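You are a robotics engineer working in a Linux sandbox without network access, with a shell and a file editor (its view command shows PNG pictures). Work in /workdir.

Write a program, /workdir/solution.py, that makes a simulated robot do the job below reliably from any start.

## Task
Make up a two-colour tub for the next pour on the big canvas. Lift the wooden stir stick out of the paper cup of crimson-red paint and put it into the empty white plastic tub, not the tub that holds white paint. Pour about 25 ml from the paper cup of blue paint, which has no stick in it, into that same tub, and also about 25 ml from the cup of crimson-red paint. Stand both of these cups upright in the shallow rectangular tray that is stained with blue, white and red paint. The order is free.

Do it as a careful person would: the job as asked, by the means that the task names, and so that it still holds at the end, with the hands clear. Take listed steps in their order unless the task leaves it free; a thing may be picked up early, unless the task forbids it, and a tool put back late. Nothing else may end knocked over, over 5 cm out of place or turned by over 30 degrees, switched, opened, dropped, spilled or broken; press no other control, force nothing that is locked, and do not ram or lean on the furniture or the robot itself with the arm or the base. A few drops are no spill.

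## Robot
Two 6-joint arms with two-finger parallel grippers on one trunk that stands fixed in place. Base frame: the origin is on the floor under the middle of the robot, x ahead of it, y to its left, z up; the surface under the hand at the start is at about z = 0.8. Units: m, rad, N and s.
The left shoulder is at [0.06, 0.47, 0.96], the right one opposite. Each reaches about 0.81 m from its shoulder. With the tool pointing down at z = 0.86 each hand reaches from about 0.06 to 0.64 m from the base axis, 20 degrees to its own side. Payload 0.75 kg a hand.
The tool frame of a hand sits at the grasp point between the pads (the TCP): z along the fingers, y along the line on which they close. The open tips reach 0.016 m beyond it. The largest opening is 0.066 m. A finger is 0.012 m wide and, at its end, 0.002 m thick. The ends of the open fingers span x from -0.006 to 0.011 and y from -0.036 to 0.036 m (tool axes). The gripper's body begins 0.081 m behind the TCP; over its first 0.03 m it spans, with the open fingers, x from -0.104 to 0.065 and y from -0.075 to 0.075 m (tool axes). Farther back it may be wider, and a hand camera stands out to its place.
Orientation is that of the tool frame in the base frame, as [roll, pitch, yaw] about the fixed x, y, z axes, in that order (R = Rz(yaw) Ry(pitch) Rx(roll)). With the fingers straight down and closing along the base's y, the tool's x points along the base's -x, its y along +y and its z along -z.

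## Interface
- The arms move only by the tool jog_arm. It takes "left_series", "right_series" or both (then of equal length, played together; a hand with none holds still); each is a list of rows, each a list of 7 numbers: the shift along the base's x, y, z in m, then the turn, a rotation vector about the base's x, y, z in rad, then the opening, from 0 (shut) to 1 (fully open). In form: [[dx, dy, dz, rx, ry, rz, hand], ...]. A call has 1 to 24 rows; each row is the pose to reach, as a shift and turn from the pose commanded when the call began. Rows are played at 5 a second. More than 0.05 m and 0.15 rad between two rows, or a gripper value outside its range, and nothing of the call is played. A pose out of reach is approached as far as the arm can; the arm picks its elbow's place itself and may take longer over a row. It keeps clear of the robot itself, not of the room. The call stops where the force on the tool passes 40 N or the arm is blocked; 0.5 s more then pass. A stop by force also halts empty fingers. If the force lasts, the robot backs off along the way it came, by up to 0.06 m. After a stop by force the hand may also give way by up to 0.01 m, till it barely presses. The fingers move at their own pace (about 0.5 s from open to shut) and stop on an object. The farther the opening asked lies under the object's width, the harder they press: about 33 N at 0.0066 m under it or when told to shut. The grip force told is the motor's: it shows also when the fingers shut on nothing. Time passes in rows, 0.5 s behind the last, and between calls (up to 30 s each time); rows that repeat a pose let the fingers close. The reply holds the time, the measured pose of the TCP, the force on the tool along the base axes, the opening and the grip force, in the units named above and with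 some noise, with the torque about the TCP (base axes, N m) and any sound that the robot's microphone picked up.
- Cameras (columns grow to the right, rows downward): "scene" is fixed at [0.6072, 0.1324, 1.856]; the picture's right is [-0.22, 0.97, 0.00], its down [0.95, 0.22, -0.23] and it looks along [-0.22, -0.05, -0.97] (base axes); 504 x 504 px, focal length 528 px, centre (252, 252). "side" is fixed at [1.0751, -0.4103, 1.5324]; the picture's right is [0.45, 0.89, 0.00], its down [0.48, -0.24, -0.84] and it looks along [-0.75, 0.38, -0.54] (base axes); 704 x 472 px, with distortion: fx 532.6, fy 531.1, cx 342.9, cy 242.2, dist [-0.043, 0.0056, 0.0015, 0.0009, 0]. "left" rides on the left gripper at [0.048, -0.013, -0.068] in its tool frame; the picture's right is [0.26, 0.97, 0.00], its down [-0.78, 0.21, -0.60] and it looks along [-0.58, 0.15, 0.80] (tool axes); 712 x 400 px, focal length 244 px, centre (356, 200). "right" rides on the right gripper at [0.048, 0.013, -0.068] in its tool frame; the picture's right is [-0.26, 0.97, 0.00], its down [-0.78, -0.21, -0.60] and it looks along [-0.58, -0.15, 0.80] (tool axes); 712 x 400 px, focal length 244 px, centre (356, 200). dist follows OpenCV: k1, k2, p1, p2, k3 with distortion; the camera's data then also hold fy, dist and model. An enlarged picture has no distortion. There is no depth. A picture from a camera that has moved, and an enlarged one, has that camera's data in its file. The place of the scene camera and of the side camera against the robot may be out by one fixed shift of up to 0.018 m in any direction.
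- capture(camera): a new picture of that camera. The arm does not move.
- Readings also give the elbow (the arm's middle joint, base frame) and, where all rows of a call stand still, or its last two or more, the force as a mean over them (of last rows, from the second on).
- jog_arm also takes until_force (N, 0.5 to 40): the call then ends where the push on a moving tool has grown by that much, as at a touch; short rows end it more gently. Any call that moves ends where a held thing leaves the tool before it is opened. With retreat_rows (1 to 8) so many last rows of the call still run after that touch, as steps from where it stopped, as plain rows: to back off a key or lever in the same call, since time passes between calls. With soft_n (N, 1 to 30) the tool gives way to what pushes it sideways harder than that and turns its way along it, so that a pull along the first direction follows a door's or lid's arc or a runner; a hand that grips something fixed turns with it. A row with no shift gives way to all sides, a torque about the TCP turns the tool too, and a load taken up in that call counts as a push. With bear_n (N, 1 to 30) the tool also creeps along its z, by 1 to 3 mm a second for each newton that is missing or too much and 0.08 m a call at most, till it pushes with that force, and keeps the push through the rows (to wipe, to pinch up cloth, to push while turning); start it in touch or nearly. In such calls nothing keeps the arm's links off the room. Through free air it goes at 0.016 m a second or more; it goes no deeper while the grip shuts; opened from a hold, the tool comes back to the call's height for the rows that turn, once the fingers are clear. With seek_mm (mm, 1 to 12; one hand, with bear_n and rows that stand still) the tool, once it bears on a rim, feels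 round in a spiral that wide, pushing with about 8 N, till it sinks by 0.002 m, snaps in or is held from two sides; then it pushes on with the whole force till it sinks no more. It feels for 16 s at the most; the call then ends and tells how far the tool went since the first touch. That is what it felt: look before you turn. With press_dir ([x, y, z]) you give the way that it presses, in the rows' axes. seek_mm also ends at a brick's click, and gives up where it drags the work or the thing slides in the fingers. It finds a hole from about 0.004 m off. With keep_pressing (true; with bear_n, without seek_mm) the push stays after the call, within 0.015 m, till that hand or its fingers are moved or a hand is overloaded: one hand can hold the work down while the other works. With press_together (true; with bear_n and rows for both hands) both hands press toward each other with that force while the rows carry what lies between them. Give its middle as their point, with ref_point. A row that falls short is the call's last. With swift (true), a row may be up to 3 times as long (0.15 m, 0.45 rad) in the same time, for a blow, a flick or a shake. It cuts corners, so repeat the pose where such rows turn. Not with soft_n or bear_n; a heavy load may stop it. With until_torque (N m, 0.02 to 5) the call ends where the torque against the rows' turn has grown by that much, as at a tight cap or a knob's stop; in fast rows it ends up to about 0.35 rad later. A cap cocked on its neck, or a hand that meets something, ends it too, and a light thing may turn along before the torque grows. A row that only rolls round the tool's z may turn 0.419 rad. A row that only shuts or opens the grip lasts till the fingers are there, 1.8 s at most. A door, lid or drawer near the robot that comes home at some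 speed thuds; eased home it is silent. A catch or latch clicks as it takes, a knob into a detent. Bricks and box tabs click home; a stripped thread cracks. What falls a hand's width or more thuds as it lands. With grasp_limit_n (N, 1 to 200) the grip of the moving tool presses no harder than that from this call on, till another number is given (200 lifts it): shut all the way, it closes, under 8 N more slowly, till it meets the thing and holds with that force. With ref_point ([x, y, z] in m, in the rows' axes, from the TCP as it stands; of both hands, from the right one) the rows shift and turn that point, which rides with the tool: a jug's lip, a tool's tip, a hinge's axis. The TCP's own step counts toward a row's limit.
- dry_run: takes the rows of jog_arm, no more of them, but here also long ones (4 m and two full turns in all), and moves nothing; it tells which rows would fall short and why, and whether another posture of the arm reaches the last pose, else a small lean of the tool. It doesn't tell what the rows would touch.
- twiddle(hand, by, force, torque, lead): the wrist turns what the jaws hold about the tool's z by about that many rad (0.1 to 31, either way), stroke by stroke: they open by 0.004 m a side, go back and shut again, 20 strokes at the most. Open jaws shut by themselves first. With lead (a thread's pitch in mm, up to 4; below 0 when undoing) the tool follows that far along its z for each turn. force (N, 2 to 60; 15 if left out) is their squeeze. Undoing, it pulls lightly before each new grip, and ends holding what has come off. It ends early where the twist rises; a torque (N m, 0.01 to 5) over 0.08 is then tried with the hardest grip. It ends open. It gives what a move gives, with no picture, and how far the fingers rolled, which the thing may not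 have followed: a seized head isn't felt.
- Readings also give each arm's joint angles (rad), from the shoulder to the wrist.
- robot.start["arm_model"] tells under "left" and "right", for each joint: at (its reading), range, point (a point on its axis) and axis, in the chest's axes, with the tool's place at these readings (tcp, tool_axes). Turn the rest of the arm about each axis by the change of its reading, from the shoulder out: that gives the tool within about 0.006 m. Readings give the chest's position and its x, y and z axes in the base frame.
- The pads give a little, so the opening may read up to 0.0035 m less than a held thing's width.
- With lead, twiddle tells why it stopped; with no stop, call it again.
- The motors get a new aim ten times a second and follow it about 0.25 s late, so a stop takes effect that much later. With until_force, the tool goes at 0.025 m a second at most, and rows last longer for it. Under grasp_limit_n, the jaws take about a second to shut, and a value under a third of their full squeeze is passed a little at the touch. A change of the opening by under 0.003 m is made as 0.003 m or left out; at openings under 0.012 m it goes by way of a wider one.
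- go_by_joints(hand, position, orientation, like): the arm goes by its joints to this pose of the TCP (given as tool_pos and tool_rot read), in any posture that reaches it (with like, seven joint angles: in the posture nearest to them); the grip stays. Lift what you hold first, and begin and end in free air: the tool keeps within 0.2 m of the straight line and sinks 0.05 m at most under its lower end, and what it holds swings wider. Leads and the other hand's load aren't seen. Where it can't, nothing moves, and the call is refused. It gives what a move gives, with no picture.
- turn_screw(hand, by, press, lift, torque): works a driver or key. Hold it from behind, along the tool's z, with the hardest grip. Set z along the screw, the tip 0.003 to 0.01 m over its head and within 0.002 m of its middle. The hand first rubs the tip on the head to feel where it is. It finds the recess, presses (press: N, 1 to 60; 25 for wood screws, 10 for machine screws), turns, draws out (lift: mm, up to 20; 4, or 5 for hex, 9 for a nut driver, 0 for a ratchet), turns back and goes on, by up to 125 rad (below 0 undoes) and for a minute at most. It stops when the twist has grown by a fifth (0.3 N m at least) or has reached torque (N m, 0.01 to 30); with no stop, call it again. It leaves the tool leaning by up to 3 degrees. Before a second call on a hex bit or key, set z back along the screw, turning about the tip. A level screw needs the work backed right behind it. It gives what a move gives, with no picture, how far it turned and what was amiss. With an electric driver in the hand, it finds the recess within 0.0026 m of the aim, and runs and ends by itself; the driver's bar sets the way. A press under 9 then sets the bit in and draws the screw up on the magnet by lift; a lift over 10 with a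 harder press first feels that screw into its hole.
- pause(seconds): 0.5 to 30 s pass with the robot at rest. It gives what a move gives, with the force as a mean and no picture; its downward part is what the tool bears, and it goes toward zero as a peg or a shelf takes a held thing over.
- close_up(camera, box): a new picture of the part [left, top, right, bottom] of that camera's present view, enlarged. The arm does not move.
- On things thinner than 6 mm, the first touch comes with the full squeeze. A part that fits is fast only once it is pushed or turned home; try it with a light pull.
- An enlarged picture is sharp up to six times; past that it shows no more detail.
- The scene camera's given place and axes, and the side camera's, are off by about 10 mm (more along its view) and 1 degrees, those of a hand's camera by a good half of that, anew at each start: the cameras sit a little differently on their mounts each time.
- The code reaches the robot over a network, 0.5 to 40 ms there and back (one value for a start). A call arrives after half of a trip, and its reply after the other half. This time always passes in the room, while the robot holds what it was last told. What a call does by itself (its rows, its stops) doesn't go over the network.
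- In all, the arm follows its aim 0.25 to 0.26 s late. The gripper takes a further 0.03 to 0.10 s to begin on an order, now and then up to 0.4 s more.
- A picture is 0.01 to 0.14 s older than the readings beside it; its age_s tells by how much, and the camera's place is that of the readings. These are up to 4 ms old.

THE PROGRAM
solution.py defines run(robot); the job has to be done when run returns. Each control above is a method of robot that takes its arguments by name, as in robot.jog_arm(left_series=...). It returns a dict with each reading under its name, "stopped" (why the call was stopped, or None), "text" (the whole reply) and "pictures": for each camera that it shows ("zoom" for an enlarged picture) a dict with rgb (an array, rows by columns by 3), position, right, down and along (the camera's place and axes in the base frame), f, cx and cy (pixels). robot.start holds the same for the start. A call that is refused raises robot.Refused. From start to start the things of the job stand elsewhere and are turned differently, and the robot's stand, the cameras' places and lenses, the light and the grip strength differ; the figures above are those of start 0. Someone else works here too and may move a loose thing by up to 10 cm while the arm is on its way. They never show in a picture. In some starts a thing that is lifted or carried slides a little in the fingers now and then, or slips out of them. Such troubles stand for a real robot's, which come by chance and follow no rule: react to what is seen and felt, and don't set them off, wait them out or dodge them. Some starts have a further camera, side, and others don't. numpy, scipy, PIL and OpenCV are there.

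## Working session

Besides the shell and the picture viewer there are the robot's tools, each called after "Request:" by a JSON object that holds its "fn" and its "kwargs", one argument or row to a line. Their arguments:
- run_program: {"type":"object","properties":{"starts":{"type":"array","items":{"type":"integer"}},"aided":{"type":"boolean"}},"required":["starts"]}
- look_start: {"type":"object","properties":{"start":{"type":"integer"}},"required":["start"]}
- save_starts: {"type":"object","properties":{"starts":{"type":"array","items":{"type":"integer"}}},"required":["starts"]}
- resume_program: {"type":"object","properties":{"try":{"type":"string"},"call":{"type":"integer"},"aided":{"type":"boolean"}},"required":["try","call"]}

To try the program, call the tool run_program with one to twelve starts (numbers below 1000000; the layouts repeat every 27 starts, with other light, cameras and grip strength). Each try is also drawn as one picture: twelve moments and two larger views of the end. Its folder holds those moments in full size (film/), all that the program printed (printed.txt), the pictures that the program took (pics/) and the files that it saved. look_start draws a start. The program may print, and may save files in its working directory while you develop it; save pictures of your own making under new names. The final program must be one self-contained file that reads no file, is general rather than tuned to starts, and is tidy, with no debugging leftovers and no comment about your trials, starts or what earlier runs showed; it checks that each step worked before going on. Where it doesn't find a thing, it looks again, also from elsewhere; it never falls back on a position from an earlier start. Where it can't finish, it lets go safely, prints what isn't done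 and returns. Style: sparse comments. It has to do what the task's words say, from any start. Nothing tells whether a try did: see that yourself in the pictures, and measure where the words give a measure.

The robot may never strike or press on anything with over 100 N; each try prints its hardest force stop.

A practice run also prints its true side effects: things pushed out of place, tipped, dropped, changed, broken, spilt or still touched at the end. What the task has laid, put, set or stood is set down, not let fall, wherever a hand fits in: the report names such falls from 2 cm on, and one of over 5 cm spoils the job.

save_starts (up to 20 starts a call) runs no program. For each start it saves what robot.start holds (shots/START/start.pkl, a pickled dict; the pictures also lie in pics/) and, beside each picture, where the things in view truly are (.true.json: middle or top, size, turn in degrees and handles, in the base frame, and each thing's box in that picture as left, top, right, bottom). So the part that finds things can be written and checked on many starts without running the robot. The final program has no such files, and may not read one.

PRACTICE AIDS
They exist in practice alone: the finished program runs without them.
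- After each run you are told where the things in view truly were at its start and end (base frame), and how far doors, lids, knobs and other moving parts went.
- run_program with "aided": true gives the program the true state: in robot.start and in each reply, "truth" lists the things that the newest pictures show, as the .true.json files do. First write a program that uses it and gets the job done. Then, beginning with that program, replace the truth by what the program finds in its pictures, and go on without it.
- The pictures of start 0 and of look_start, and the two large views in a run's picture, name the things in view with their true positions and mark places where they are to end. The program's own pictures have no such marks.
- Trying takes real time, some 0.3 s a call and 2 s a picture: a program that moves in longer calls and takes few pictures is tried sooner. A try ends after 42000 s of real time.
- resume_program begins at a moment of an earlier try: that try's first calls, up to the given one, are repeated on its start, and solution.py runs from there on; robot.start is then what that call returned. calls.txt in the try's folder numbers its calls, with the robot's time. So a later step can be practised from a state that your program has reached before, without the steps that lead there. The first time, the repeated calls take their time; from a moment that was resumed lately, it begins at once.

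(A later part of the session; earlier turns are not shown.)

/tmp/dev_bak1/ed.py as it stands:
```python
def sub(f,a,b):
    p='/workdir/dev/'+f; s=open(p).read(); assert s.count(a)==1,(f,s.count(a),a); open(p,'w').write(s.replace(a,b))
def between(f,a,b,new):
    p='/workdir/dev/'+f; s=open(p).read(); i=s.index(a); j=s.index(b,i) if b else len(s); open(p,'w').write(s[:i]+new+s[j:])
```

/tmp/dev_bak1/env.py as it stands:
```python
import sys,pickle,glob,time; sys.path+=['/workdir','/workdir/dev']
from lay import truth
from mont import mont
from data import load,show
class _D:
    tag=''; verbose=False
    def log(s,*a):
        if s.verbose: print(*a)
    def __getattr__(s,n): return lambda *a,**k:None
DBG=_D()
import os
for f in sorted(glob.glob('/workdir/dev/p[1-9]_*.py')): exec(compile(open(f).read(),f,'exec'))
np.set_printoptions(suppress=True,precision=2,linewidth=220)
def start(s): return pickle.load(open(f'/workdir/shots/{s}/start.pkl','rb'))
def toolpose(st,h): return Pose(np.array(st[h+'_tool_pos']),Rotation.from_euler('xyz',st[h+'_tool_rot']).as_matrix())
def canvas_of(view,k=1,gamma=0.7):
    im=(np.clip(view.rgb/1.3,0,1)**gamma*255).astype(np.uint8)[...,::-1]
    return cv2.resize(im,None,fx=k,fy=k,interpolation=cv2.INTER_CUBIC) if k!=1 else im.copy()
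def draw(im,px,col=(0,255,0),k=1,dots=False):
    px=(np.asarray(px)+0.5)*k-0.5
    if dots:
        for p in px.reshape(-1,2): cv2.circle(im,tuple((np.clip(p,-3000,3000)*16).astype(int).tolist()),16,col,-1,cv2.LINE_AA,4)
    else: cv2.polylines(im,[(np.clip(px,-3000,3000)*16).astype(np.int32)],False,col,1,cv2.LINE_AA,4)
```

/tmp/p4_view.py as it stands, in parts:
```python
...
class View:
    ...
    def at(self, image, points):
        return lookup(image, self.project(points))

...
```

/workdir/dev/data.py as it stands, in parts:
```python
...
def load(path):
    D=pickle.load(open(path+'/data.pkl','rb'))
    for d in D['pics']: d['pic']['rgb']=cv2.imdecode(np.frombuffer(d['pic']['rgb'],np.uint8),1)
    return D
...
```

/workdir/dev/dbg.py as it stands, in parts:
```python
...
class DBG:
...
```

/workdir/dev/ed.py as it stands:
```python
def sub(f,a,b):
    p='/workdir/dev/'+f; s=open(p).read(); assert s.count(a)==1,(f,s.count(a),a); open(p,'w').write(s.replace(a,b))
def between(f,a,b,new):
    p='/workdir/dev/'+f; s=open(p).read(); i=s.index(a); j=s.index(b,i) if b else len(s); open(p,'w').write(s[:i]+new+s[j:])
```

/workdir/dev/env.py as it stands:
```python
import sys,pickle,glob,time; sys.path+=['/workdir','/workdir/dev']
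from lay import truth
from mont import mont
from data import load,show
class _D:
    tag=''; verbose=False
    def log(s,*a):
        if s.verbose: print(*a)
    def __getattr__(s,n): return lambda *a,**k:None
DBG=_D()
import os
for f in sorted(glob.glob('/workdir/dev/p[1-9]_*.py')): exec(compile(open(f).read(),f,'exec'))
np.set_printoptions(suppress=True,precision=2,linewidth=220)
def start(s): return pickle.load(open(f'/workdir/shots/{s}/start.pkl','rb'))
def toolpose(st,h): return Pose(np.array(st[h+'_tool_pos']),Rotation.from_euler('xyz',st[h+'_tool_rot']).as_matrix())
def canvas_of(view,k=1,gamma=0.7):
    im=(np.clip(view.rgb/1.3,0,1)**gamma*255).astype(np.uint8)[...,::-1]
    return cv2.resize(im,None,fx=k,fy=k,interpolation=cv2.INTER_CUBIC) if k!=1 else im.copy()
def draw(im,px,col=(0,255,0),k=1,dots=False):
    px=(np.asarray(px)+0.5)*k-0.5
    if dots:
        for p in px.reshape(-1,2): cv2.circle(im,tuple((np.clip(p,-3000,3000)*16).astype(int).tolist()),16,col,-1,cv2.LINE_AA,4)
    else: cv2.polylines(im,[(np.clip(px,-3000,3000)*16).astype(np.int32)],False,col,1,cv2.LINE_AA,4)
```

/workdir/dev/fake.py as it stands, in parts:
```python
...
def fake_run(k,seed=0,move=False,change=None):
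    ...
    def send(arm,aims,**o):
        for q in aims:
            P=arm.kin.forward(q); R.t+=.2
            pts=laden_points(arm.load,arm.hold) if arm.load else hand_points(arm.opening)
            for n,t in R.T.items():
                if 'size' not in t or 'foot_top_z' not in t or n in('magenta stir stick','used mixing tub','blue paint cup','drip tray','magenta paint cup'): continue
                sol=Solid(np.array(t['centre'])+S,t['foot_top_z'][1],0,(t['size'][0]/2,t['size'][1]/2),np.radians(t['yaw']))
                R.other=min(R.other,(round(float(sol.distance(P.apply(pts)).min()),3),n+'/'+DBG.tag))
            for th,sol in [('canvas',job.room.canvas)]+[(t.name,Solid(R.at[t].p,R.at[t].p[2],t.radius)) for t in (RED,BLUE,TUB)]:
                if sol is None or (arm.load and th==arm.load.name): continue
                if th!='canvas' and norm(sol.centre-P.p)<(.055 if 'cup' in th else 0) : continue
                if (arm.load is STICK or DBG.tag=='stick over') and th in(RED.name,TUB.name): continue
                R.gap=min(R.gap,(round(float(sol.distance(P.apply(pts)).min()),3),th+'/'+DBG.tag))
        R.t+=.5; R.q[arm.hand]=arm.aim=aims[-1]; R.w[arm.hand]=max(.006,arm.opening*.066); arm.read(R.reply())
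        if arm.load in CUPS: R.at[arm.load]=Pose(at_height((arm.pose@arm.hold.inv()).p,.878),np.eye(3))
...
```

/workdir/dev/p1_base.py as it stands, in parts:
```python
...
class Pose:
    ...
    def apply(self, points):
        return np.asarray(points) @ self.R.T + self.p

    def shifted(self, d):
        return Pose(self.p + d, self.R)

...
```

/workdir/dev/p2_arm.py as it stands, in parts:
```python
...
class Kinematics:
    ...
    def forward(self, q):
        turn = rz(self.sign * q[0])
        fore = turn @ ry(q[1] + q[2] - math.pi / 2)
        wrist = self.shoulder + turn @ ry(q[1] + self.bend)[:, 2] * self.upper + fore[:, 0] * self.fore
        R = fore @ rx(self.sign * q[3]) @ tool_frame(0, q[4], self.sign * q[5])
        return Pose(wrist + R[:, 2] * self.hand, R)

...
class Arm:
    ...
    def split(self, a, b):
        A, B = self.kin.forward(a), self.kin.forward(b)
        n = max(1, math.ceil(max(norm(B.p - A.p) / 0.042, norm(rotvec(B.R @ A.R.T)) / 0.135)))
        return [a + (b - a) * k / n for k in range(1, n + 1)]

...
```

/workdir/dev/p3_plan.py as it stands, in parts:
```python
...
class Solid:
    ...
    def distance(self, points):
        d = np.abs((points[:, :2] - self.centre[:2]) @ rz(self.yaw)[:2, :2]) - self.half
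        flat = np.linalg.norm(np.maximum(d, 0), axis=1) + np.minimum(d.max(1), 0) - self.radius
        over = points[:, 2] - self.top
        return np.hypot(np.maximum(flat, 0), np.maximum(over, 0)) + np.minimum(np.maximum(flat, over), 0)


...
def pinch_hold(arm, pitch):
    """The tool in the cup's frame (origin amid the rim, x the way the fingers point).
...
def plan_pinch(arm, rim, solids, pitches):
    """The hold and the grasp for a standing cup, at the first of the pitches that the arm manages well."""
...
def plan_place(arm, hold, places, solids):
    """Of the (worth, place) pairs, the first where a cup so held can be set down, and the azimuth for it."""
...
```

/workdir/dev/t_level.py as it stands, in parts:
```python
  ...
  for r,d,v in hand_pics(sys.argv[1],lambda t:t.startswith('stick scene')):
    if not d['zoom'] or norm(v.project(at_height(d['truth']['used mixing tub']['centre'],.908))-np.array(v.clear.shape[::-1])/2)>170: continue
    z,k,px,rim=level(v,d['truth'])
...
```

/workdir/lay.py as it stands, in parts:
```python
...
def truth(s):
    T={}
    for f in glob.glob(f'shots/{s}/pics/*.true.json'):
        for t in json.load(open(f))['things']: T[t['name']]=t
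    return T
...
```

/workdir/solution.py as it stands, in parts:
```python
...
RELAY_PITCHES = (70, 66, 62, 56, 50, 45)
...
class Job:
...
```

```bash
cd /workdir; cp dev/fake.py /tmp/fake_keep.py; python - <<'E'
import sys; sys.path.append('dev')
from ed import *
sub('fake.py',"                R.gap=min(R.gap,","                dd=sol.distance(P.apply(pts))\n                if os.environ.get('V') and dd.min()<0.002: print('  t%.1f'%R.t,arm.hand,arm.load and arm.load.name,th,DBG.tag,'d%.3f'%dd.min(),'pt',pts[dd.argmin()]*1000,'tcp-c',(P.p-sol.centre)*1000,'z',P.R[:,2])\n                R.gap=min(R.gap,")
sub('fake.py',"P=arm.kin.forward(q); R.t+=.2","P=arm.kin.forward(q+arm.offsets).shifted(arm.shift); R.t+=.2")
E
V=1 python dev/fake.py "[6]" "[6]" | cut -c1-170 | head;  V=1 python dev/fake.py "[26]" "[2,8]" | cut -c1-170 | head
```

```text
6 6 t392 cpu8 Done. relays 2 gap (0.019, 'crimson cup/near') (0.03, 'blue stir stick/shut')  0 []
26 2 t391 cpu8 Done. relays 2 gap (0.018, 'blue cup/near') (0.099, 'blue stir stick/stick over')  0 []
26 8 t444 cpu11 Done. relays 3 gap (0.013, 'blue cup/near') (0.096, 'blue stir stick/near')  1 ['the tub is out of reach']
```

```bash
cd /workdir; for r in runs/028_*; do echo -n "$r: "; grep -h " poured\| lip \| drain " $r/log.txt | awk '$2=="poured"{printf "%s ", ($NF==0.0? "| "$3 : "=> "$NF)} $2=="lip"{printf "L%s ",$3} $2=="drain"{printf "D%.1f ",$(NF-2)+0}' ; echo; done; cd dev; python - <<'E'
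from ed import *
sub('t_level.py',"    if not d['zoom'] or","    if not d['truth']: os.chdir('/workdir'); d['truth']=truth(int(r.split('start')[1])%27); os.chdir('dev')\n    if not d['zoom'] or")
E
python t_level.py '../runs/028_*' 2>&1 | grep ml; cd ..; export OMP_NUM_THREADS=1; (python dev/fake.py "range(27)" "[12,13]" > /tmp/f1.txt 2>&1 &  python dev/fake.py "range(27)" "[14,15]" > /tmp/f2.txt 2>&1; wait); cat /tmp/f1.txt /tmp/f2.txt | grep -v " 0 \[\]" | cut -c1-250;  cat /tmp/f1.txt /tmp/f2.txt | grep "(-\|(0.00" | cut -c1-150
```

```text
runs/028_start111: | blue D62.5 L0.0 => 16.67 D65.1 L0.0 => 24.025 | crimson D61.6 L0.038 => 20.774 D63.0 L0.0 => 20.379 D64.4 L0.158 => 26.464 
runs/028_start113: | blue D63.4 L0.0 => 20.023 D65.3 L0.0 => 20.367 D66.7 L0.0 => 23.66 | crimson D52.5 L0.0 => 19.482 D54.1 L0.498 => 21.746 
runs/028_start127: | blue D61.7 L0.0 => 16.823 D64.2 L0.0 => 24.301 | crimson D60.2 L0.0 => 19.573 D61.8 L0.0 => 24.548 
runs/028_start134: 
runs/028_start149: | blue D67.2 L0.0 => 21.112 D68.6 L0.0 => 20.153 D70.4 L0.0 => 26.584 | crimson D61.2 L0.0 => 18.42 D63.2 L0.151 => 18.779 D65.2 L0.116 => 20.353 D66.6 L0.0 => 20.378 D68.1 L0.0 => 29.357 
runs/028_start160: | blue D62.4 L0.0 => 13.638 D65.9 L0.0 => 21.971 | crimson D63.4 L0.0 => 17.038 D66.2 L0.0 => 25.961 
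../runs/028_start111 blue cup: 24.0 ml poured|crimson cup: 26.5 ml poured|Done.|
  t108 z-107.4 0.0ml  t160 z-107.4 0.0ml  t349 z-103.6 21.1ml  t580 z-99.2 46.1ml
../runs/028_start113 blue cup: 23.7 ml poured|there is no room to set the blue cup down|crimson cup: 21.7 ml poured|Done.|
  t103 z-105.2 0.0ml  t139 z-105.1 0.6ml  t191 z-105.1 0.6ml  t241 z-105.2 0.0ml  t289 z-105.0 1.1ml  t527 z-99.4 33.5ml  t575 z-99.4 33.5ml  t753 z-96.5 50.5ml
../runs/028_start127 blue cup: 24.3 ml poured|crimson cup: 24.5 ml poured|Done.|
  t107 z-107.9 0.0ml  t146 z-107.8 0.5ml  t191 z-107.8 0.5ml  t384 z-103.8 22.7ml  t434 z-103.9 22.1ml  t613 z-99.8 45.2ml
  t108 z-105.6 0.0ml  t108 z-105.7 -0.6ml  t108 z-105.7 -0.6ml  t108 z-105.7 -0.6ml  t108 z-105.7 -0.6ml  t108 z-105.7 -0.6ml  t108 z-105.7 -0.6ml  t108 z-105.6 0.0ml  t108 z-105.8 -1.1ml  t108 z-105.7 -0.6ml  t108 z-105.7 -0.6ml  t108 z-105.9 -1.7ml  t108 z-105.7 -0.6ml  t108 z-105.7 -0.6ml
../runs/028_start149 blue cup: 26.6 ml poured|crimson cup: 29.4 ml poured|Done.|
  t96 z-93.9 0.0ml  t336 z-96.1 -14.7ml  t676 z-91.0 19.6ml
../runs/028_start160 blue cup: 22.0 ml poured|crimson cup: 26.0 ml poured|Done.|
  t102 z-100.4 0.0ml  t136 z-100.3 0.6ml  t180 z-100.8 -2.4ml  t227 z-100.4 0.0ml  t415 z-95.0 33.4ml  t463 z-94.9 34.0ml  t653 z-90.5 61.8ml
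23 12 t413 cpu8 Done. relays 2 gap (0.019, 'crimson cup/near') (0.023, 'blue stir stick/shut')  1 ['the blue cup does not sit well in the fingers']
25 12 t59 cpu30 Not done relays 1 gap (0.026, 'canvas/spot empty tub') (0.241, 'white stir stick/stick')  14 ['the blue cup is out of reach']
23 13 t448 cpu12 Done. relays 3 gap (0.018, 'crimson cup/near') (0.012, 'blue stir stick/lifted')  1 ['the tub is out of reach']
0 14 t384 cpu7 Done. relays 0 gap (0.019, 'crimson cup/near') (0.052, 'airbrush/spot empty tub')  1 ['the blue cup does not sit well in the fingers']
15 14 t377 cpu6 Done. relays 0 gap (0.019, 'crimson cup/near') (0.053, 'airbrush/spot empty tub')  1 ['the blue cup does not sit well in the fingers']
25 14 t60 cpu29 Not done relays 1 gap (0.025, 'canvas/spot empty tub') (0.236, 'white stir stick/stick')  14 ['the blue cup is out of reach']
18 12 t414 cpu10 Done. relays 3 gap (0.018, 'crimson cup/near') (0.002, 'airbrush/stand')  0 []
4 13 t386 cpu9 Done. relays 2 gap (0.019, 'crimson cup/near') (0.009, 'upturned paper cup/near')  0 []
9 13 t383 cpu8 Done. relays 1 gap (0.018, 'crimson cup/near') (0.009, 'airbrush/stand')  0 []
17 15 t360 cpu6 Done. relays 0 gap (0.018, 'empty tub/near') (0.009, 'upturned paper cup/near')  0 []
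21 15 t390 cpu8 Done. relays 2 gap (0.019, 'blue cup/stand') (0.006, 'blue stir stick/shut')  0 []
```

```bash
cd /workdir; cat dev/x_spill.py | head -50; ls runs/024_start14; cat > dev/a.py <<'E'
import fake
from fake import *
old=Job.take_for
def tf(s,cup,places):
    rim,solids=s.room.at[cup].p,s.room.solids(cup)
    print('places',len(places),[(round(w,2),p[:2]) for w,p in places[:4]])
    for arm in s.arms:
        print(arm.hand,np.degrees(arm.offsets),arm.shift,np.array([plan_pinch(arm,rim,solids,[p])[0] for p in RELAY_PITCHES]),np.array([plan_place(arm,pinch_hold(arm,math.radians(p)),places,solids)[0] for p in RELAY_PITCHES]))
    s.n=getattr(s,'n',0)+1
    if s.n>2: sys.exit()
    return old(s,cup,places)
Job.take_for=tf
fake_run(25,12)
E
python dev/a.py
```

```text
def run(robot):
    job=Job(robot); job.advance(); arm=job.arm; room=job.room; cup=BLUE
    arm.park(); room.survey(job.arms)
    try:
        score,(hold,az)=plan_pinch(arm,room.at[cup].p,room.solids(cup),POUR_PITCHES)
        job.pick(arm,cup,hold,az)
        tray=room.at[TRAY].p
        opts=[]
        for p in lattice((.36,.40,.44),np.arange(0.0,.4,.04),[.89]):
            if norm((p-room.at[TUB].p)[:2])>.125 and norm((p-tray)[:2])>.13:
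                s,a=plan_pour(arm,p,room.solids(cup)); opts.append((min(s,.7)-norm(p-room.at[TUB].p),(p,a)))
        s,(p,a)=best(opts); p=at_height(p,.908)
        pr=Pourer(job,arm,p,a); DBG.tag='pour blue cup'
        job.carry(arm,pr.pose(0).shifted(UP*.02)); job.carry(arm,pr.pose(0))
        left=pr.measure(); poured=-FILM
        for k in range(3):
            total=left+poured; left=pr.drain(total-DOSE); poured=total-left; print('own %.1f left %.1f'%(poured,left))
            if poured>ENOUGH: break
        pr.tilt_to(0); arm.wait(30); print('again %.1f'%pr.measure(left))
    finally: DBG.save(robot)
calls.txt
data.pkl
film
film.png
log.txt
pics
printed.txt
solution.py
places 68 [(0.52, array([0.49, 0.07])), (0.52, array([0.5 , 0.07])), (0.52, array([0.51, 0.07])), (0.52, array([0.49, 0.08]))]
left [ 0.43  0.12  0.03  2.73 -1.34 -0.02] [ 0.   -0.01  0.  ] [-1.   -0.04 -0.24 -0.49 -0.48 -0.43 -0.46] [0.52 0.52 0.52 0.52 0.52 0.52 0.52]
right [0. 0. 0. 0. 0. 0.] [ 0.   -0.01  0.  ] [1.   1.   0.99 0.98 0.98 0.98 0.98] [-1.   -1.   -1.   -1.   -1.   -1.    0.34]
places 68 [(0.52, array([0.49, 0.07])), (0.52, array([0.5 , 0.07])), (0.52, array([0.51, 0.07])), (0.52, array([0.49, 0.08]))]
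left [ 0.43  0.12  0.03  2.73 -1.34 -0.02] [ 0.   -0.01  0.  ] [-1.   -0.04 -0.24 -0.49 -0.48 -0.43 -0.46] [0.52 0.52 0.52 0.52 0.52 0.52 0.52]
right [ 0.81  0.07  0.09  1.24  0.14 -0.36] [-0.   -0.02 -0.  ] [1.   1.   0.99 0.98 0.98 0.98 0.98] [-1. -1. -1. -1. -1. -1. -1.]
places 68 [(0.52, array([0.49, 0.07])), (0.52, array([0.5 , 0.07])), (0.52, array([0.51, 0.07])), (0.52, array([0.49, 0.08]))]
left [ 0.43  0.12  0.03  2.73 -1.34 -0.02] [ 0.   -0.01  0.  ] [-1.   -0.04 -0.24 -0.49 -0.48 -0.43 -0.46] [0.52 0.52 0.52 0.52 0.52 0.52 0.52]
right [ 0.81  0.07  0.09  1.24  0.14 -0.36] [-0.   -0.02 -0.  ] [1.   1.   0.99 0.98 0.98 0.98 0.98] [-1. -1. -1. -1. -1. -1. -1.]
```

```bash
cd /workdir; ls; ls dev; wc -l dev/p*.py solution.py
```

```text
__pycache__
dev
lay.py
m1.png
m2.png
mont.py
pics
runs
shots
solution.py
start0
a.py
arm0.py
base.py
build.sh
cal.pkl
data.py
dbg.py
ds.py
e1.py
e2.py
e3.py
e4.py
e5.py
ed.py
env.py
exp.sh
exp_head.py
fake.py
fk.sh
m1.png
p1_base.py
p2_arm.py
p3_plan.py
p4_view.py
p5_find.py
p6_room.py
p7_job.py
pv.py
rows.pkl
sight.pkl
sum.py
sum.sh
t1.py
t2.py
t_cal.py
t_cal2.py
t_cal3.py
t_cal4.py
t_fing.py
t_floor.py
t_held.py
t_held2.py
t_level.py
t_pool.py
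t_pour.py
t_rim.py
t_scene.py
t_scene2.py
t_stick.py
t_tray.py
t_tray2.py
tab.py
tail.py
x.py
x_spill.py
   129 dev/p1_base.py
   247 dev/p2_arm.py
   311 dev/p3_plan.py
   173 dev/p4_view.py
   344 dev/p5_find.py
   163 dev/p6_room.py
   451 dev/p7_job.py
    14 dev/pv.py
  1851 solution.py
  3683 total
```

```bash
cd /workdir; cat dev/p7_job.py
```

```text
# ---------------------------------------------------------------- the job

CUP_GRIP, STICK_GRIP = 35, 25
POUR_PITCHES = (72, 69, 66, 63, 76)
RELAY_PITCHES = (70, 66, 62, 56, 50, 45, 40)
ENOUGH = DOSE - 3.5


class Job:
    def __init__(self, robot):
        self.arms = [Arm(robot, "left"), Arm(robot, "right")]
        self.arm = None
        self.room = Room(robot)
        self.in_tub_before = {}
        self.poured = dict.fromkeys(CUPS, 0.0)
        self.pours = dict.fromkeys(CUPS, 0)
        self.regrips = dict.fromkeys(CUPS, 0)

    def dosed(self, cup):
        return self.poured[cup] > ENOUGH or self.pours[cup] >= 5

    def undone(self):
        placed = [cup for cup in CUPS if {cup, TRAY} <= set(self.room.at) and self.room.in_tray(cup)]
        return (["putting the stick into the tub"] * (self.room.stick_in is not TUB)
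                + [f"pouring from the {cup.name}" for cup in CUPS if self.poured[cup] <= ENOUGH]
                + [f"standing the {cup.name} in the tray" for cup in CUPS if cup not in placed])

    def advance(self):
        """Look round and do the next thing; False when nothing is left."""
        for arm in self.arms:
            if arm.load:
                raise Trouble(f"the {arm.load.name} is still in the {arm.hand} hand")
            arm.park()
            if arm.mount is None:
                arm.find_camera()
        self.room.survey(self.arms)
        if self.arm is None:
            middle = np.mean([self.room.at[thing].p for thing in (RED, TUB, TRAY)], axis=0)
            arm = min(self.arms, key=lambda arm: norm(arm.shoulder - middle))
            self.room.calibrate(arm)
            self.arm = arm
            for other in self.arms:
                other.shift = arm.shift
            return True
        DBG.tag = "stick"  #D
        stick = self.room.find_stick()
        cups = [cup for cup in CUPS if not (self.dosed(cup) and self.room.in_tray(cup))]
        if self.room.stick_in is not TUB:
            self.move_stick(self.arm, stick)
        elif cups:
            self.serve(cups[0])
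        else:
            return False
        return True

    # ------------------------------------------------------------ handling

    def sight(self, view, thing):
        """Where the hand camera sees a thing that should not have moved."""
        pose = self.room.seek(view, thing, self.room.at[thing].p, 0.03)
        if not pose:
            raise Trouble(f"the {thing.name} is not where it was")
        return pose.p

    def close_in(self, arm, grasp, grasp_in):
        """Near a grasp along the fingers, correcting it from each picture on the way."""
        arm.opening = PINCH_OPENING
        DBG.tag = "high"  #D
        arm.go(raised(arm, grasp.back(0.08), HOVER))
        grasp = grasp_in(arm.view())
        DBG.tag = "near"  #D
        for _ in range(3):
            arm.reach(grasp.back(0.045), 0.01)
            last, grasp = grasp, grasp_in(arm.view())
            if norm(grasp.p - last.p) < 0.005:
                break
        arm.reach(grasp, 0.008)
        arm.origin = grasp

    def carry(self, arm, goal, *but):
        arm.follow(arm.postures(route(arm, goal, self.room.solids(arm.load, *but) + [CLUTTER])))
        if arm.load in CUPS and abs(arm.width - arm.seen_width) > 0.0004:
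            self.check_cup(arm)

    def spot(self, arm, thing, R):
        """Bring the load to where the hand camera sees a thing beside it; seek the thing anew if it is gone."""
        DBG.tag = "spot " + thing.name  #D
        room = self.room
        for higher in np.array([0, 0.02, 0, 0.04]) + 0.045 * (arm.load is STICK):
            _, pose = plan_look(arm, R, room.rim(thing), room.solids(thing, arm.load), higher=higher)
            if pose:
                self.carry(arm, pose)
                view = arm.view()
                if room.seek(view, thing, room.at[thing].p, 0.03):
                    for cup in CUPS:
                        if cup is not arm.load and shown(view, room.rim(cup), room.solids(cup, arm.load)) > 0.8:
                            room.seek(view, cup, room.at[cup].p, 0.02)
                    return room.at[thing].p
            self.step_aside(arm)
        raise Trouble(f"the hand camera cannot see the {thing.name}")

    def step_aside(self, arm):
        pose = raised(arm, arm.pose, max(arm.pose.p[2], HOVER))
        turn = rz(-bearing(arm, pose.p) - arm.side * 0.1)
        self.carry(arm, Pose(arm.shoulder + turn @ (pose.p - arm.shoulder), turn @ pose.R))
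        self.room.survey(self.arms)

    def release(self, arm):
        """Open a little and leave the way that disturbs the load least."""
        away = -arm.pose.R[:, 2] if arm.load is STICK else UP
        opening = 0.3 if arm.load is STICK else 0.4
        arm.load = None
        arm.grip(opening)
        arm.glide(arm.pose.shifted(away * 0.04), 0.008)

    def rise(self, arm):
        if arm.pose.p[2] < HOVER - 0.01:
            arm.glide(raised(arm, arm.pose, HOVER))

    def recover(self, arm):
        for attempt in range(4):
            try:
                if attempt == 2 and arm.load in CUPS:
                    self.set_aside(arm, arm.load)
                return self.let_go(arm)
            except (Trouble, arm.robot.Refused) as trouble:
                print(trouble)

    def set_aside(self, arm, cup):
        """Stand a cup that cannot go back on the nearest bare spot."""
        places = sorted(self.room.vacant(cup), key=lambda place: norm(place - arm.pose.p))
        self.stand(arm, cup, [(1, place) for place in places])

    def let_go(self, arm):
        """Put back what the hand still holds, and get clear."""
        if arm.load in CUPS:
            up = (arm.pose @ arm.hold.inv()).R[:, 2]
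            if up[2] < 0.95:
                arm.glide(raised(arm, Pose(arm.pose.p, align(up, UP) @ arm.pose.R), max(arm.pose.p[2], HOVER)))
        if arm.load:
            if norm(arm.pose.p - arm.origin.p) > 0.05:
                self.carry(arm, plan_return(arm).shifted(UP * (0.1 if arm.load is STICK else 0.03)), RED)
            arm.put(plan_return(arm))
            self.release(arm)
        elif arm.opening < 0.3:
            arm.grip(0.4)
        self.rise(arm)

    # ------------------------------------------------------------ the stick

    def move_stick(self, arm, stick):
        room = self.room
        if not stick:
            raise Trouble("cannot find the stir stick")
        score, hold = plan_stick_grasp(arm, stick, room.solids(RED))
        DBG.log("stick grasp", score, hold.R[0])  #D
        if score < -0.8:
            raise Trouble("the stick cannot be reached")

        def grasp_in(view):
            seen = find_leaning(view, RED, self.sight(view, RED))
            if not seen or seen.R[:, 0] @ stick.R[:, 0] < 0.95:
                raise Trouble("the stick is not where it was")
            return Pose(seen.p, stick.R) @ hold

        self.close_in(arm, stick @ hold, grasp_in)
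        arm.grip(0, STICK_GRIP, 5)
        arm.load, arm.hold = STICK, hold
        DBG.held = "magenta stir stick"  #D
        arm.glide(arm.origin.shifted(UP * 0.05), 0.008)
        self.check_stick(arm)
        arm.wait(12)
        arm.glide(raised(arm, arm.origin, HOVER + 0.03), 0.01)
        room.stick_in = None
        self.spot(arm, TUB, plan_stick_drop(arm, room.at[TUB].p, room.solids(TUB))[1].R)
        DBG.tag = "stick over"  #D
        for _ in range(3):
            _, drop = plan_stick_drop(arm, room.at[TUB].p, room.solids(TUB))
            self.carry(arm, drop.shifted(UP * 0.135))
            self.check_stick(arm)
            tub = room.seek(arm.view(), TUB, room.at[TUB].p, 0.02)
            if tub:
                break
            self.step_aside(arm)
        else:
            raise Trouble("the hand camera cannot see the tub")
        drop = plan_stick_drop(arm, tub.p, room.solids(TUB))[1]
        arm.reach(drop.shifted(UP * 0.125))
        arm.reach(drop.shifted(UP * 0.02), 0.008, 0.003)
        arm.put(drop)
        self.release(arm)
        self.rise(arm)
        DBG.tag = "stick left"  #D
        view = arm.view()
        if find_leaning(view, TUB, self.sight(view, TUB)):
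            room.stick_in = TUB

    def check_stick(self, arm):
        view = arm.view()
        view.pose = arm.mount
        if not stick_in_hand(view, arm.hold):
            raise Trouble("the stick is not in the hand")

    # ------------------------------------------------------------ the cups

    def serve(self, cup):
        """Pour from a cup and stand it in the tray, or first bring it within easy reach."""
        room, arm = self.room, self.arm
        if self.dosed(cup):
            arm = self.take_for(cup, room.slots(arm, cup))
        else:
            score, (hold, azimuth) = plan_pinch(arm, room.at[cup].p, room.solids(cup), POUR_PITCHES)
            DBG.log("serve", cup.name, score)  #D
            if score < 0.3:
                return self.relay(cup)
            self.pick(arm, cup, hold, azimuth)
            self.pour(arm, cup)
        stance = plan_stance(arm, room.slots(arm, cup), room.solids(cup))
        self.spot(arm, TRAY, rz(heading(stance.R[:, 0])) @ arm.hold.R)
        self.stand(arm, cup, room.slots(arm, cup))

    def relay(self, cup):
        """Set a cup down where the pouring arm can take it with steep fingers, or failing that, nearer."""
        room, pouring = self.room, self.arm
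        rim, solids = room.at[cup].p, room.solids(cup)
        places = []
        for place in [*room.vacant(cup), *(slot for worth, slot in room.slots(pouring, cup) if worth > 0.415)]:
            distance = norm(place - pouring.shoulder)
            if distance < 0.74 and 0.03 < norm(place - rim) < 0.35:
                worth = min(plan_pinch(pouring, place, solids, POUR_PITCHES[:1])[0], 0.6)
                if worth < 0.3 and distance < norm(rim - pouring.shoulder) - 0.03:
                    worth = min(plan_pinch(pouring, place, solids, RELAY_PITCHES[3:4])[0], 0.2) - 0.15
                if worth > 0:
                    places.append((worth - 0.5 * norm(place - rim), place))
        places.sort(key=lambda option: -option[0])
        self.stand(self.take_for(cup, places), cup, places)

    def take_for(self, cup, places):
        """Pick up a cup with the arm and the hold that best get it to one of the places; gives that arm."""
        rim, solids = self.room.at[cup].p, self.room.solids(cup)
        options = []
        for arm in self.arms:
            for pitch in RELAY_PITCHES:
                ease, (hold, azimuth) = plan_pinch(arm, rim, solids, [pitch])
                worth, place = plan_place(arm, hold, places if ease > 0.1 else (), solids)
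                if place:
                    options.append((min(ease, worth, 0.4) + 0.01 * pitch, (arm, hold, azimuth)))
        if not options:
            raise Trouble(f"the {cup.name} is out of reach")
        arm, hold, azimuth = best(options)[1]
        DBG.log("relay", arm.hand, best(options)[0], np.degrees(math.asin(-hold.R[2, 2])))  #D
        if not arm.offsets.any():
            self.room.calibrate(arm)
            return self.take_for(cup, places)
        self.pick(arm, cup, hold, azimuth)
        return arm

    def pick(self, arm, cup, hold, azimuth):
        def grasp_at(rim):
            return Pose(rim, rz(azimuth)) @ hold

        self.close_in(arm, grasp_at(self.room.at[cup].p), lambda view: grasp_at(self.sight(view, cup)))
        arm.grip(0, CUP_GRIP, 6)
        arm.load = cup
        arm.hold = arm.first_hold = arm.meant_hold = hold
        DBG.held = "magenta paint cup" if cup is RED else "blue paint cup"  #D
        DBG.tag = "shut"  #D
        self.check_cup(arm, 0.22)
        self.trust_hold(arm, 0.005)
        arm.origin, arm.first_hold = arm.pose, arm.hold
        arm.glide(arm.origin.shifted(UP * 0.035), 0.008)
        DBG.tag = "lifted"  #D
        self.check_cup(arm)
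        self.trust_hold(arm, 0.006)

    def check_cup(self, arm, roll=0.002):
        """See how the cup sits in the fingers now; gives the close-up, in the cup's frame."""
        cup = arm.load
        if not 0.001 < arm.width < 0.014:
            arm.load = cup if arm.width > 0.001 else None
            raise Trouble(f"the fingers are not on the wall of the {cup.name}")
        view, arm.seen_width = arm.cup_view(), arm.width
        hold, sure = find_held(view, cup, arm.hold, roll)
        DBG.hold(arm, hold, sure)  #D
        if sure < 0.45:
            raise Trouble(f"cannot see how the {cup.name} sits in the hand")
        arm.hold, view.pose = hold, hold @ arm.mount
        return view

    def trust_hold(self, arm, slack):
        """A cup that has slid or twisted in the fingers is set down and gripped anew."""
        slack *= 1 + self.regrips[arm.load] ** 2 / 6
        slid = pinch_depth(arm.first_hold) - pinch_depth(arm.hold)
        twisted = norm(rotvec(arm.hold.R @ arm.first_hold.R.T))
        DBG.log("trust", pinch_depth(arm.hold) * 1000, slid * 1000, math.degrees(twisted))  #D
        if not -1.6 * slack < slid < slack or twisted > 50 * slack:
            self.regrips[arm.load] += 1
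            raise Trouble(f"the {arm.load.name} does not sit well in the fingers")

    def stand(self, arm, cup, places):
        DBG.tag = "stand"  #D
        stance = plan_stance(arm, places, self.room.solids(cup))
        self.carry(arm, stance.shifted(UP * 0.04) @ arm.hold)
        self.check_cup(arm)
        goal = stance @ arm.hold
        arm.reach(goal.shifted(UP * 0.025), 0.008, 0.003)
        arm.put(goal)
        DBG.placed(arm)  #D
        self.release(arm)
        self.rise(arm)

    # ------------------------------------------------------------ pouring

    def pour(self, arm, cup):
        for _ in range(6):
            score, azimuth = plan_pour(arm, self.room.at[TUB].p, self.room.solids(cup))
            DBG.log("pour", score)  #D
            if score < 0:
                raise Trouble("the tub is out of reach")
            tub = self.spot(arm, TUB, rz(azimuth) @ arm.hold.R)
            DBG.tag = "pour " + cup.name  #D
            self.carry(arm, pour_pose(arm, tub, azimuth, 0))
            self.check_cup(arm)
            pourer = Pourer(self, arm, tub, azimuth)
            if self.dose(cup, pourer):
                print(f"{cup.name}: {self.poured[cup]:.1f} ml poured")
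                return
            pourer.tilt_to(0)
            self.step_aside(arm)
        raise Trouble("the tub does not stay under the cup")

    def dose(self, cup, pourer):
        """Pour and top up till the paint in the tub has risen by the dose; False if the tub is gone."""
        while True:
            self.trust_hold(pourer.arm, 0.007)
            in_tub = pourer.gauge()
            if in_tub is None:
                return False
            self.poured[cup] = in_tub - self.in_tub_before.setdefault(cup, in_tub)
            DBG.log("poured", cup.name, self.poured[cup])  #D
            if self.dosed(cup):
                return True
            if not pourer.drain(self.poured[cup]):
                return False
            self.pours[cup] += 1
            self.check_cup(pourer.arm)


class Pourer:
    """Tilts the held cup about its lip, over the tub."""

    def __init__(self, job, arm, tub, azimuth):
        self.job, self.arm, self.tub, self.azimuth = job, arm, tub, azimuth
        self.gauging = Pose(tub, rz(azimuth)) @ plan_gauge(arm)
        self.tilt = 0.0
        self.total = self.steepest = None

    def pose(self, tilt):
        return pour_pose(self.arm, self.tub, self.azimuth, tilt)

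    def up(self):
        return self.arm.hold.R @ self.arm.pose.R.T @ UP

    def tilt_to(self, tilt, step=0.05):
        tilts = self.tilt + (tilt - self.tilt) * eased(abs(tilt - self.tilt) / step)
        self.arm.follow(self.arm.postures([self.pose(between) for between in tilts]))
        self.tilt = tilt

    def gauge(self):
        """Millilitres in the tub, always seen from the same pose; None if the tub is gone."""
        arm = self.arm
        arm.reach(self.gauging, 0.01)
        arm.wait(1)
        DBG.tag, tag = "gauge", DBG.tag  #D
        view = arm.view(arm.pose.inv().apply(self.tub + circle(24) * 0.055 - UP * TUB.height))
        DBG.tag = tag  #D
        depth = find_pool(view, self.tub)
        arm.glide(self.pose(0), 0.01)
        return depth and pool_volume(depth)

    def measure(self):
        """Millilitres in the cup, from the paint's edge as it climbs the wall to just short of the lip."""
        tilt = 0.38
        for _ in range(3):
            self.tilt_to(tilt)
            self.arm.wait(2)
            view = self.job.check_cup(self.arm)
            up, level, sure = find_paint(view, self.arm.load, self.up())
            millilitres = volume(up, level)
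            DBG.log("paint", np.degrees([tilt, math.acos(up[2]), heading(up), brim_tilt(millilitres)]), millilitres, sure)  #D
            if sure < 0.05:
                raise Trouble(f"cannot see the paint in the {self.arm.load.name}")
            if tilt > brim_tilt(millilitres) - 0.26:
                break
            tilt = brim_tilt(millilitres) - 0.13
        return millilitres

    def drain(self, poured):
        """Tilt till the cup can keep only what it held less the dose, then right it; False if the tub is gone.

        Thick paint clings past the brim, by as much as the last pour fell short.
        """
        if self.total is None:
            self.total, cling = self.measure() + poured, 0.012
            if not tub_is_at(self.arm.view(), self.tub):
                return False
        else:
            cling = min(self.steepest - brim_tilt(self.total - poured), 0.18)
            self.tilt_to(self.steepest - 0.15)
        self.steepest = min(brim_tilt(self.total - DOSE) + cling, 1.36)
        self.tilt_to(self.steepest, 0.035)
        for _ in range(3):
            short = self.steepest - math.acos(self.up()[2])
            if short > 0.005:
                self.tilt_to(self.tilt + short)
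        DBG.drain(self, self.steepest)  #D
        for _ in range(3):
            self.arm.wait(14)
            if not self.running():
                break
        self.tilt_to(self.steepest - 0.35, 0.08)
        self.arm.wait(3)
        self.tilt_to(0)
        self.arm.wait(6)
        return True

    def running(self):
        """Whether paint still covers the lip."""
        ring = circle(72)
        ring = ring[ring @ unit(self.up() * [1, 1, 0]) < -0.96]
        lip = ring * (CUP_RIM + np.linspace(-0.003, 0.001, 12))[:, None, None]
        view = self.arm.cup_view()
        cover = view.at(view.colour(self.arm.load.content), self.arm.hold.inv().apply(lip)).min(0).mean()
        DBG.log("lip", float(cover))  #D
        return cover > 0.5


def run(robot):
    job, troubles = Job(robot), 0
    for _ in range(40):
        try:
            if troubles >= 14 or not job.advance():
                break
        except (Trouble, robot.Refused) as trouble:
            print(trouble)
            DBG.log("TROUBLE", trouble)  #D
            troubles += 1
            for arm in job.arms:
                job.recover(arm)
    print("Not done: " + "; ".join(job.undone()) if job.undone() else "Done.")
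```

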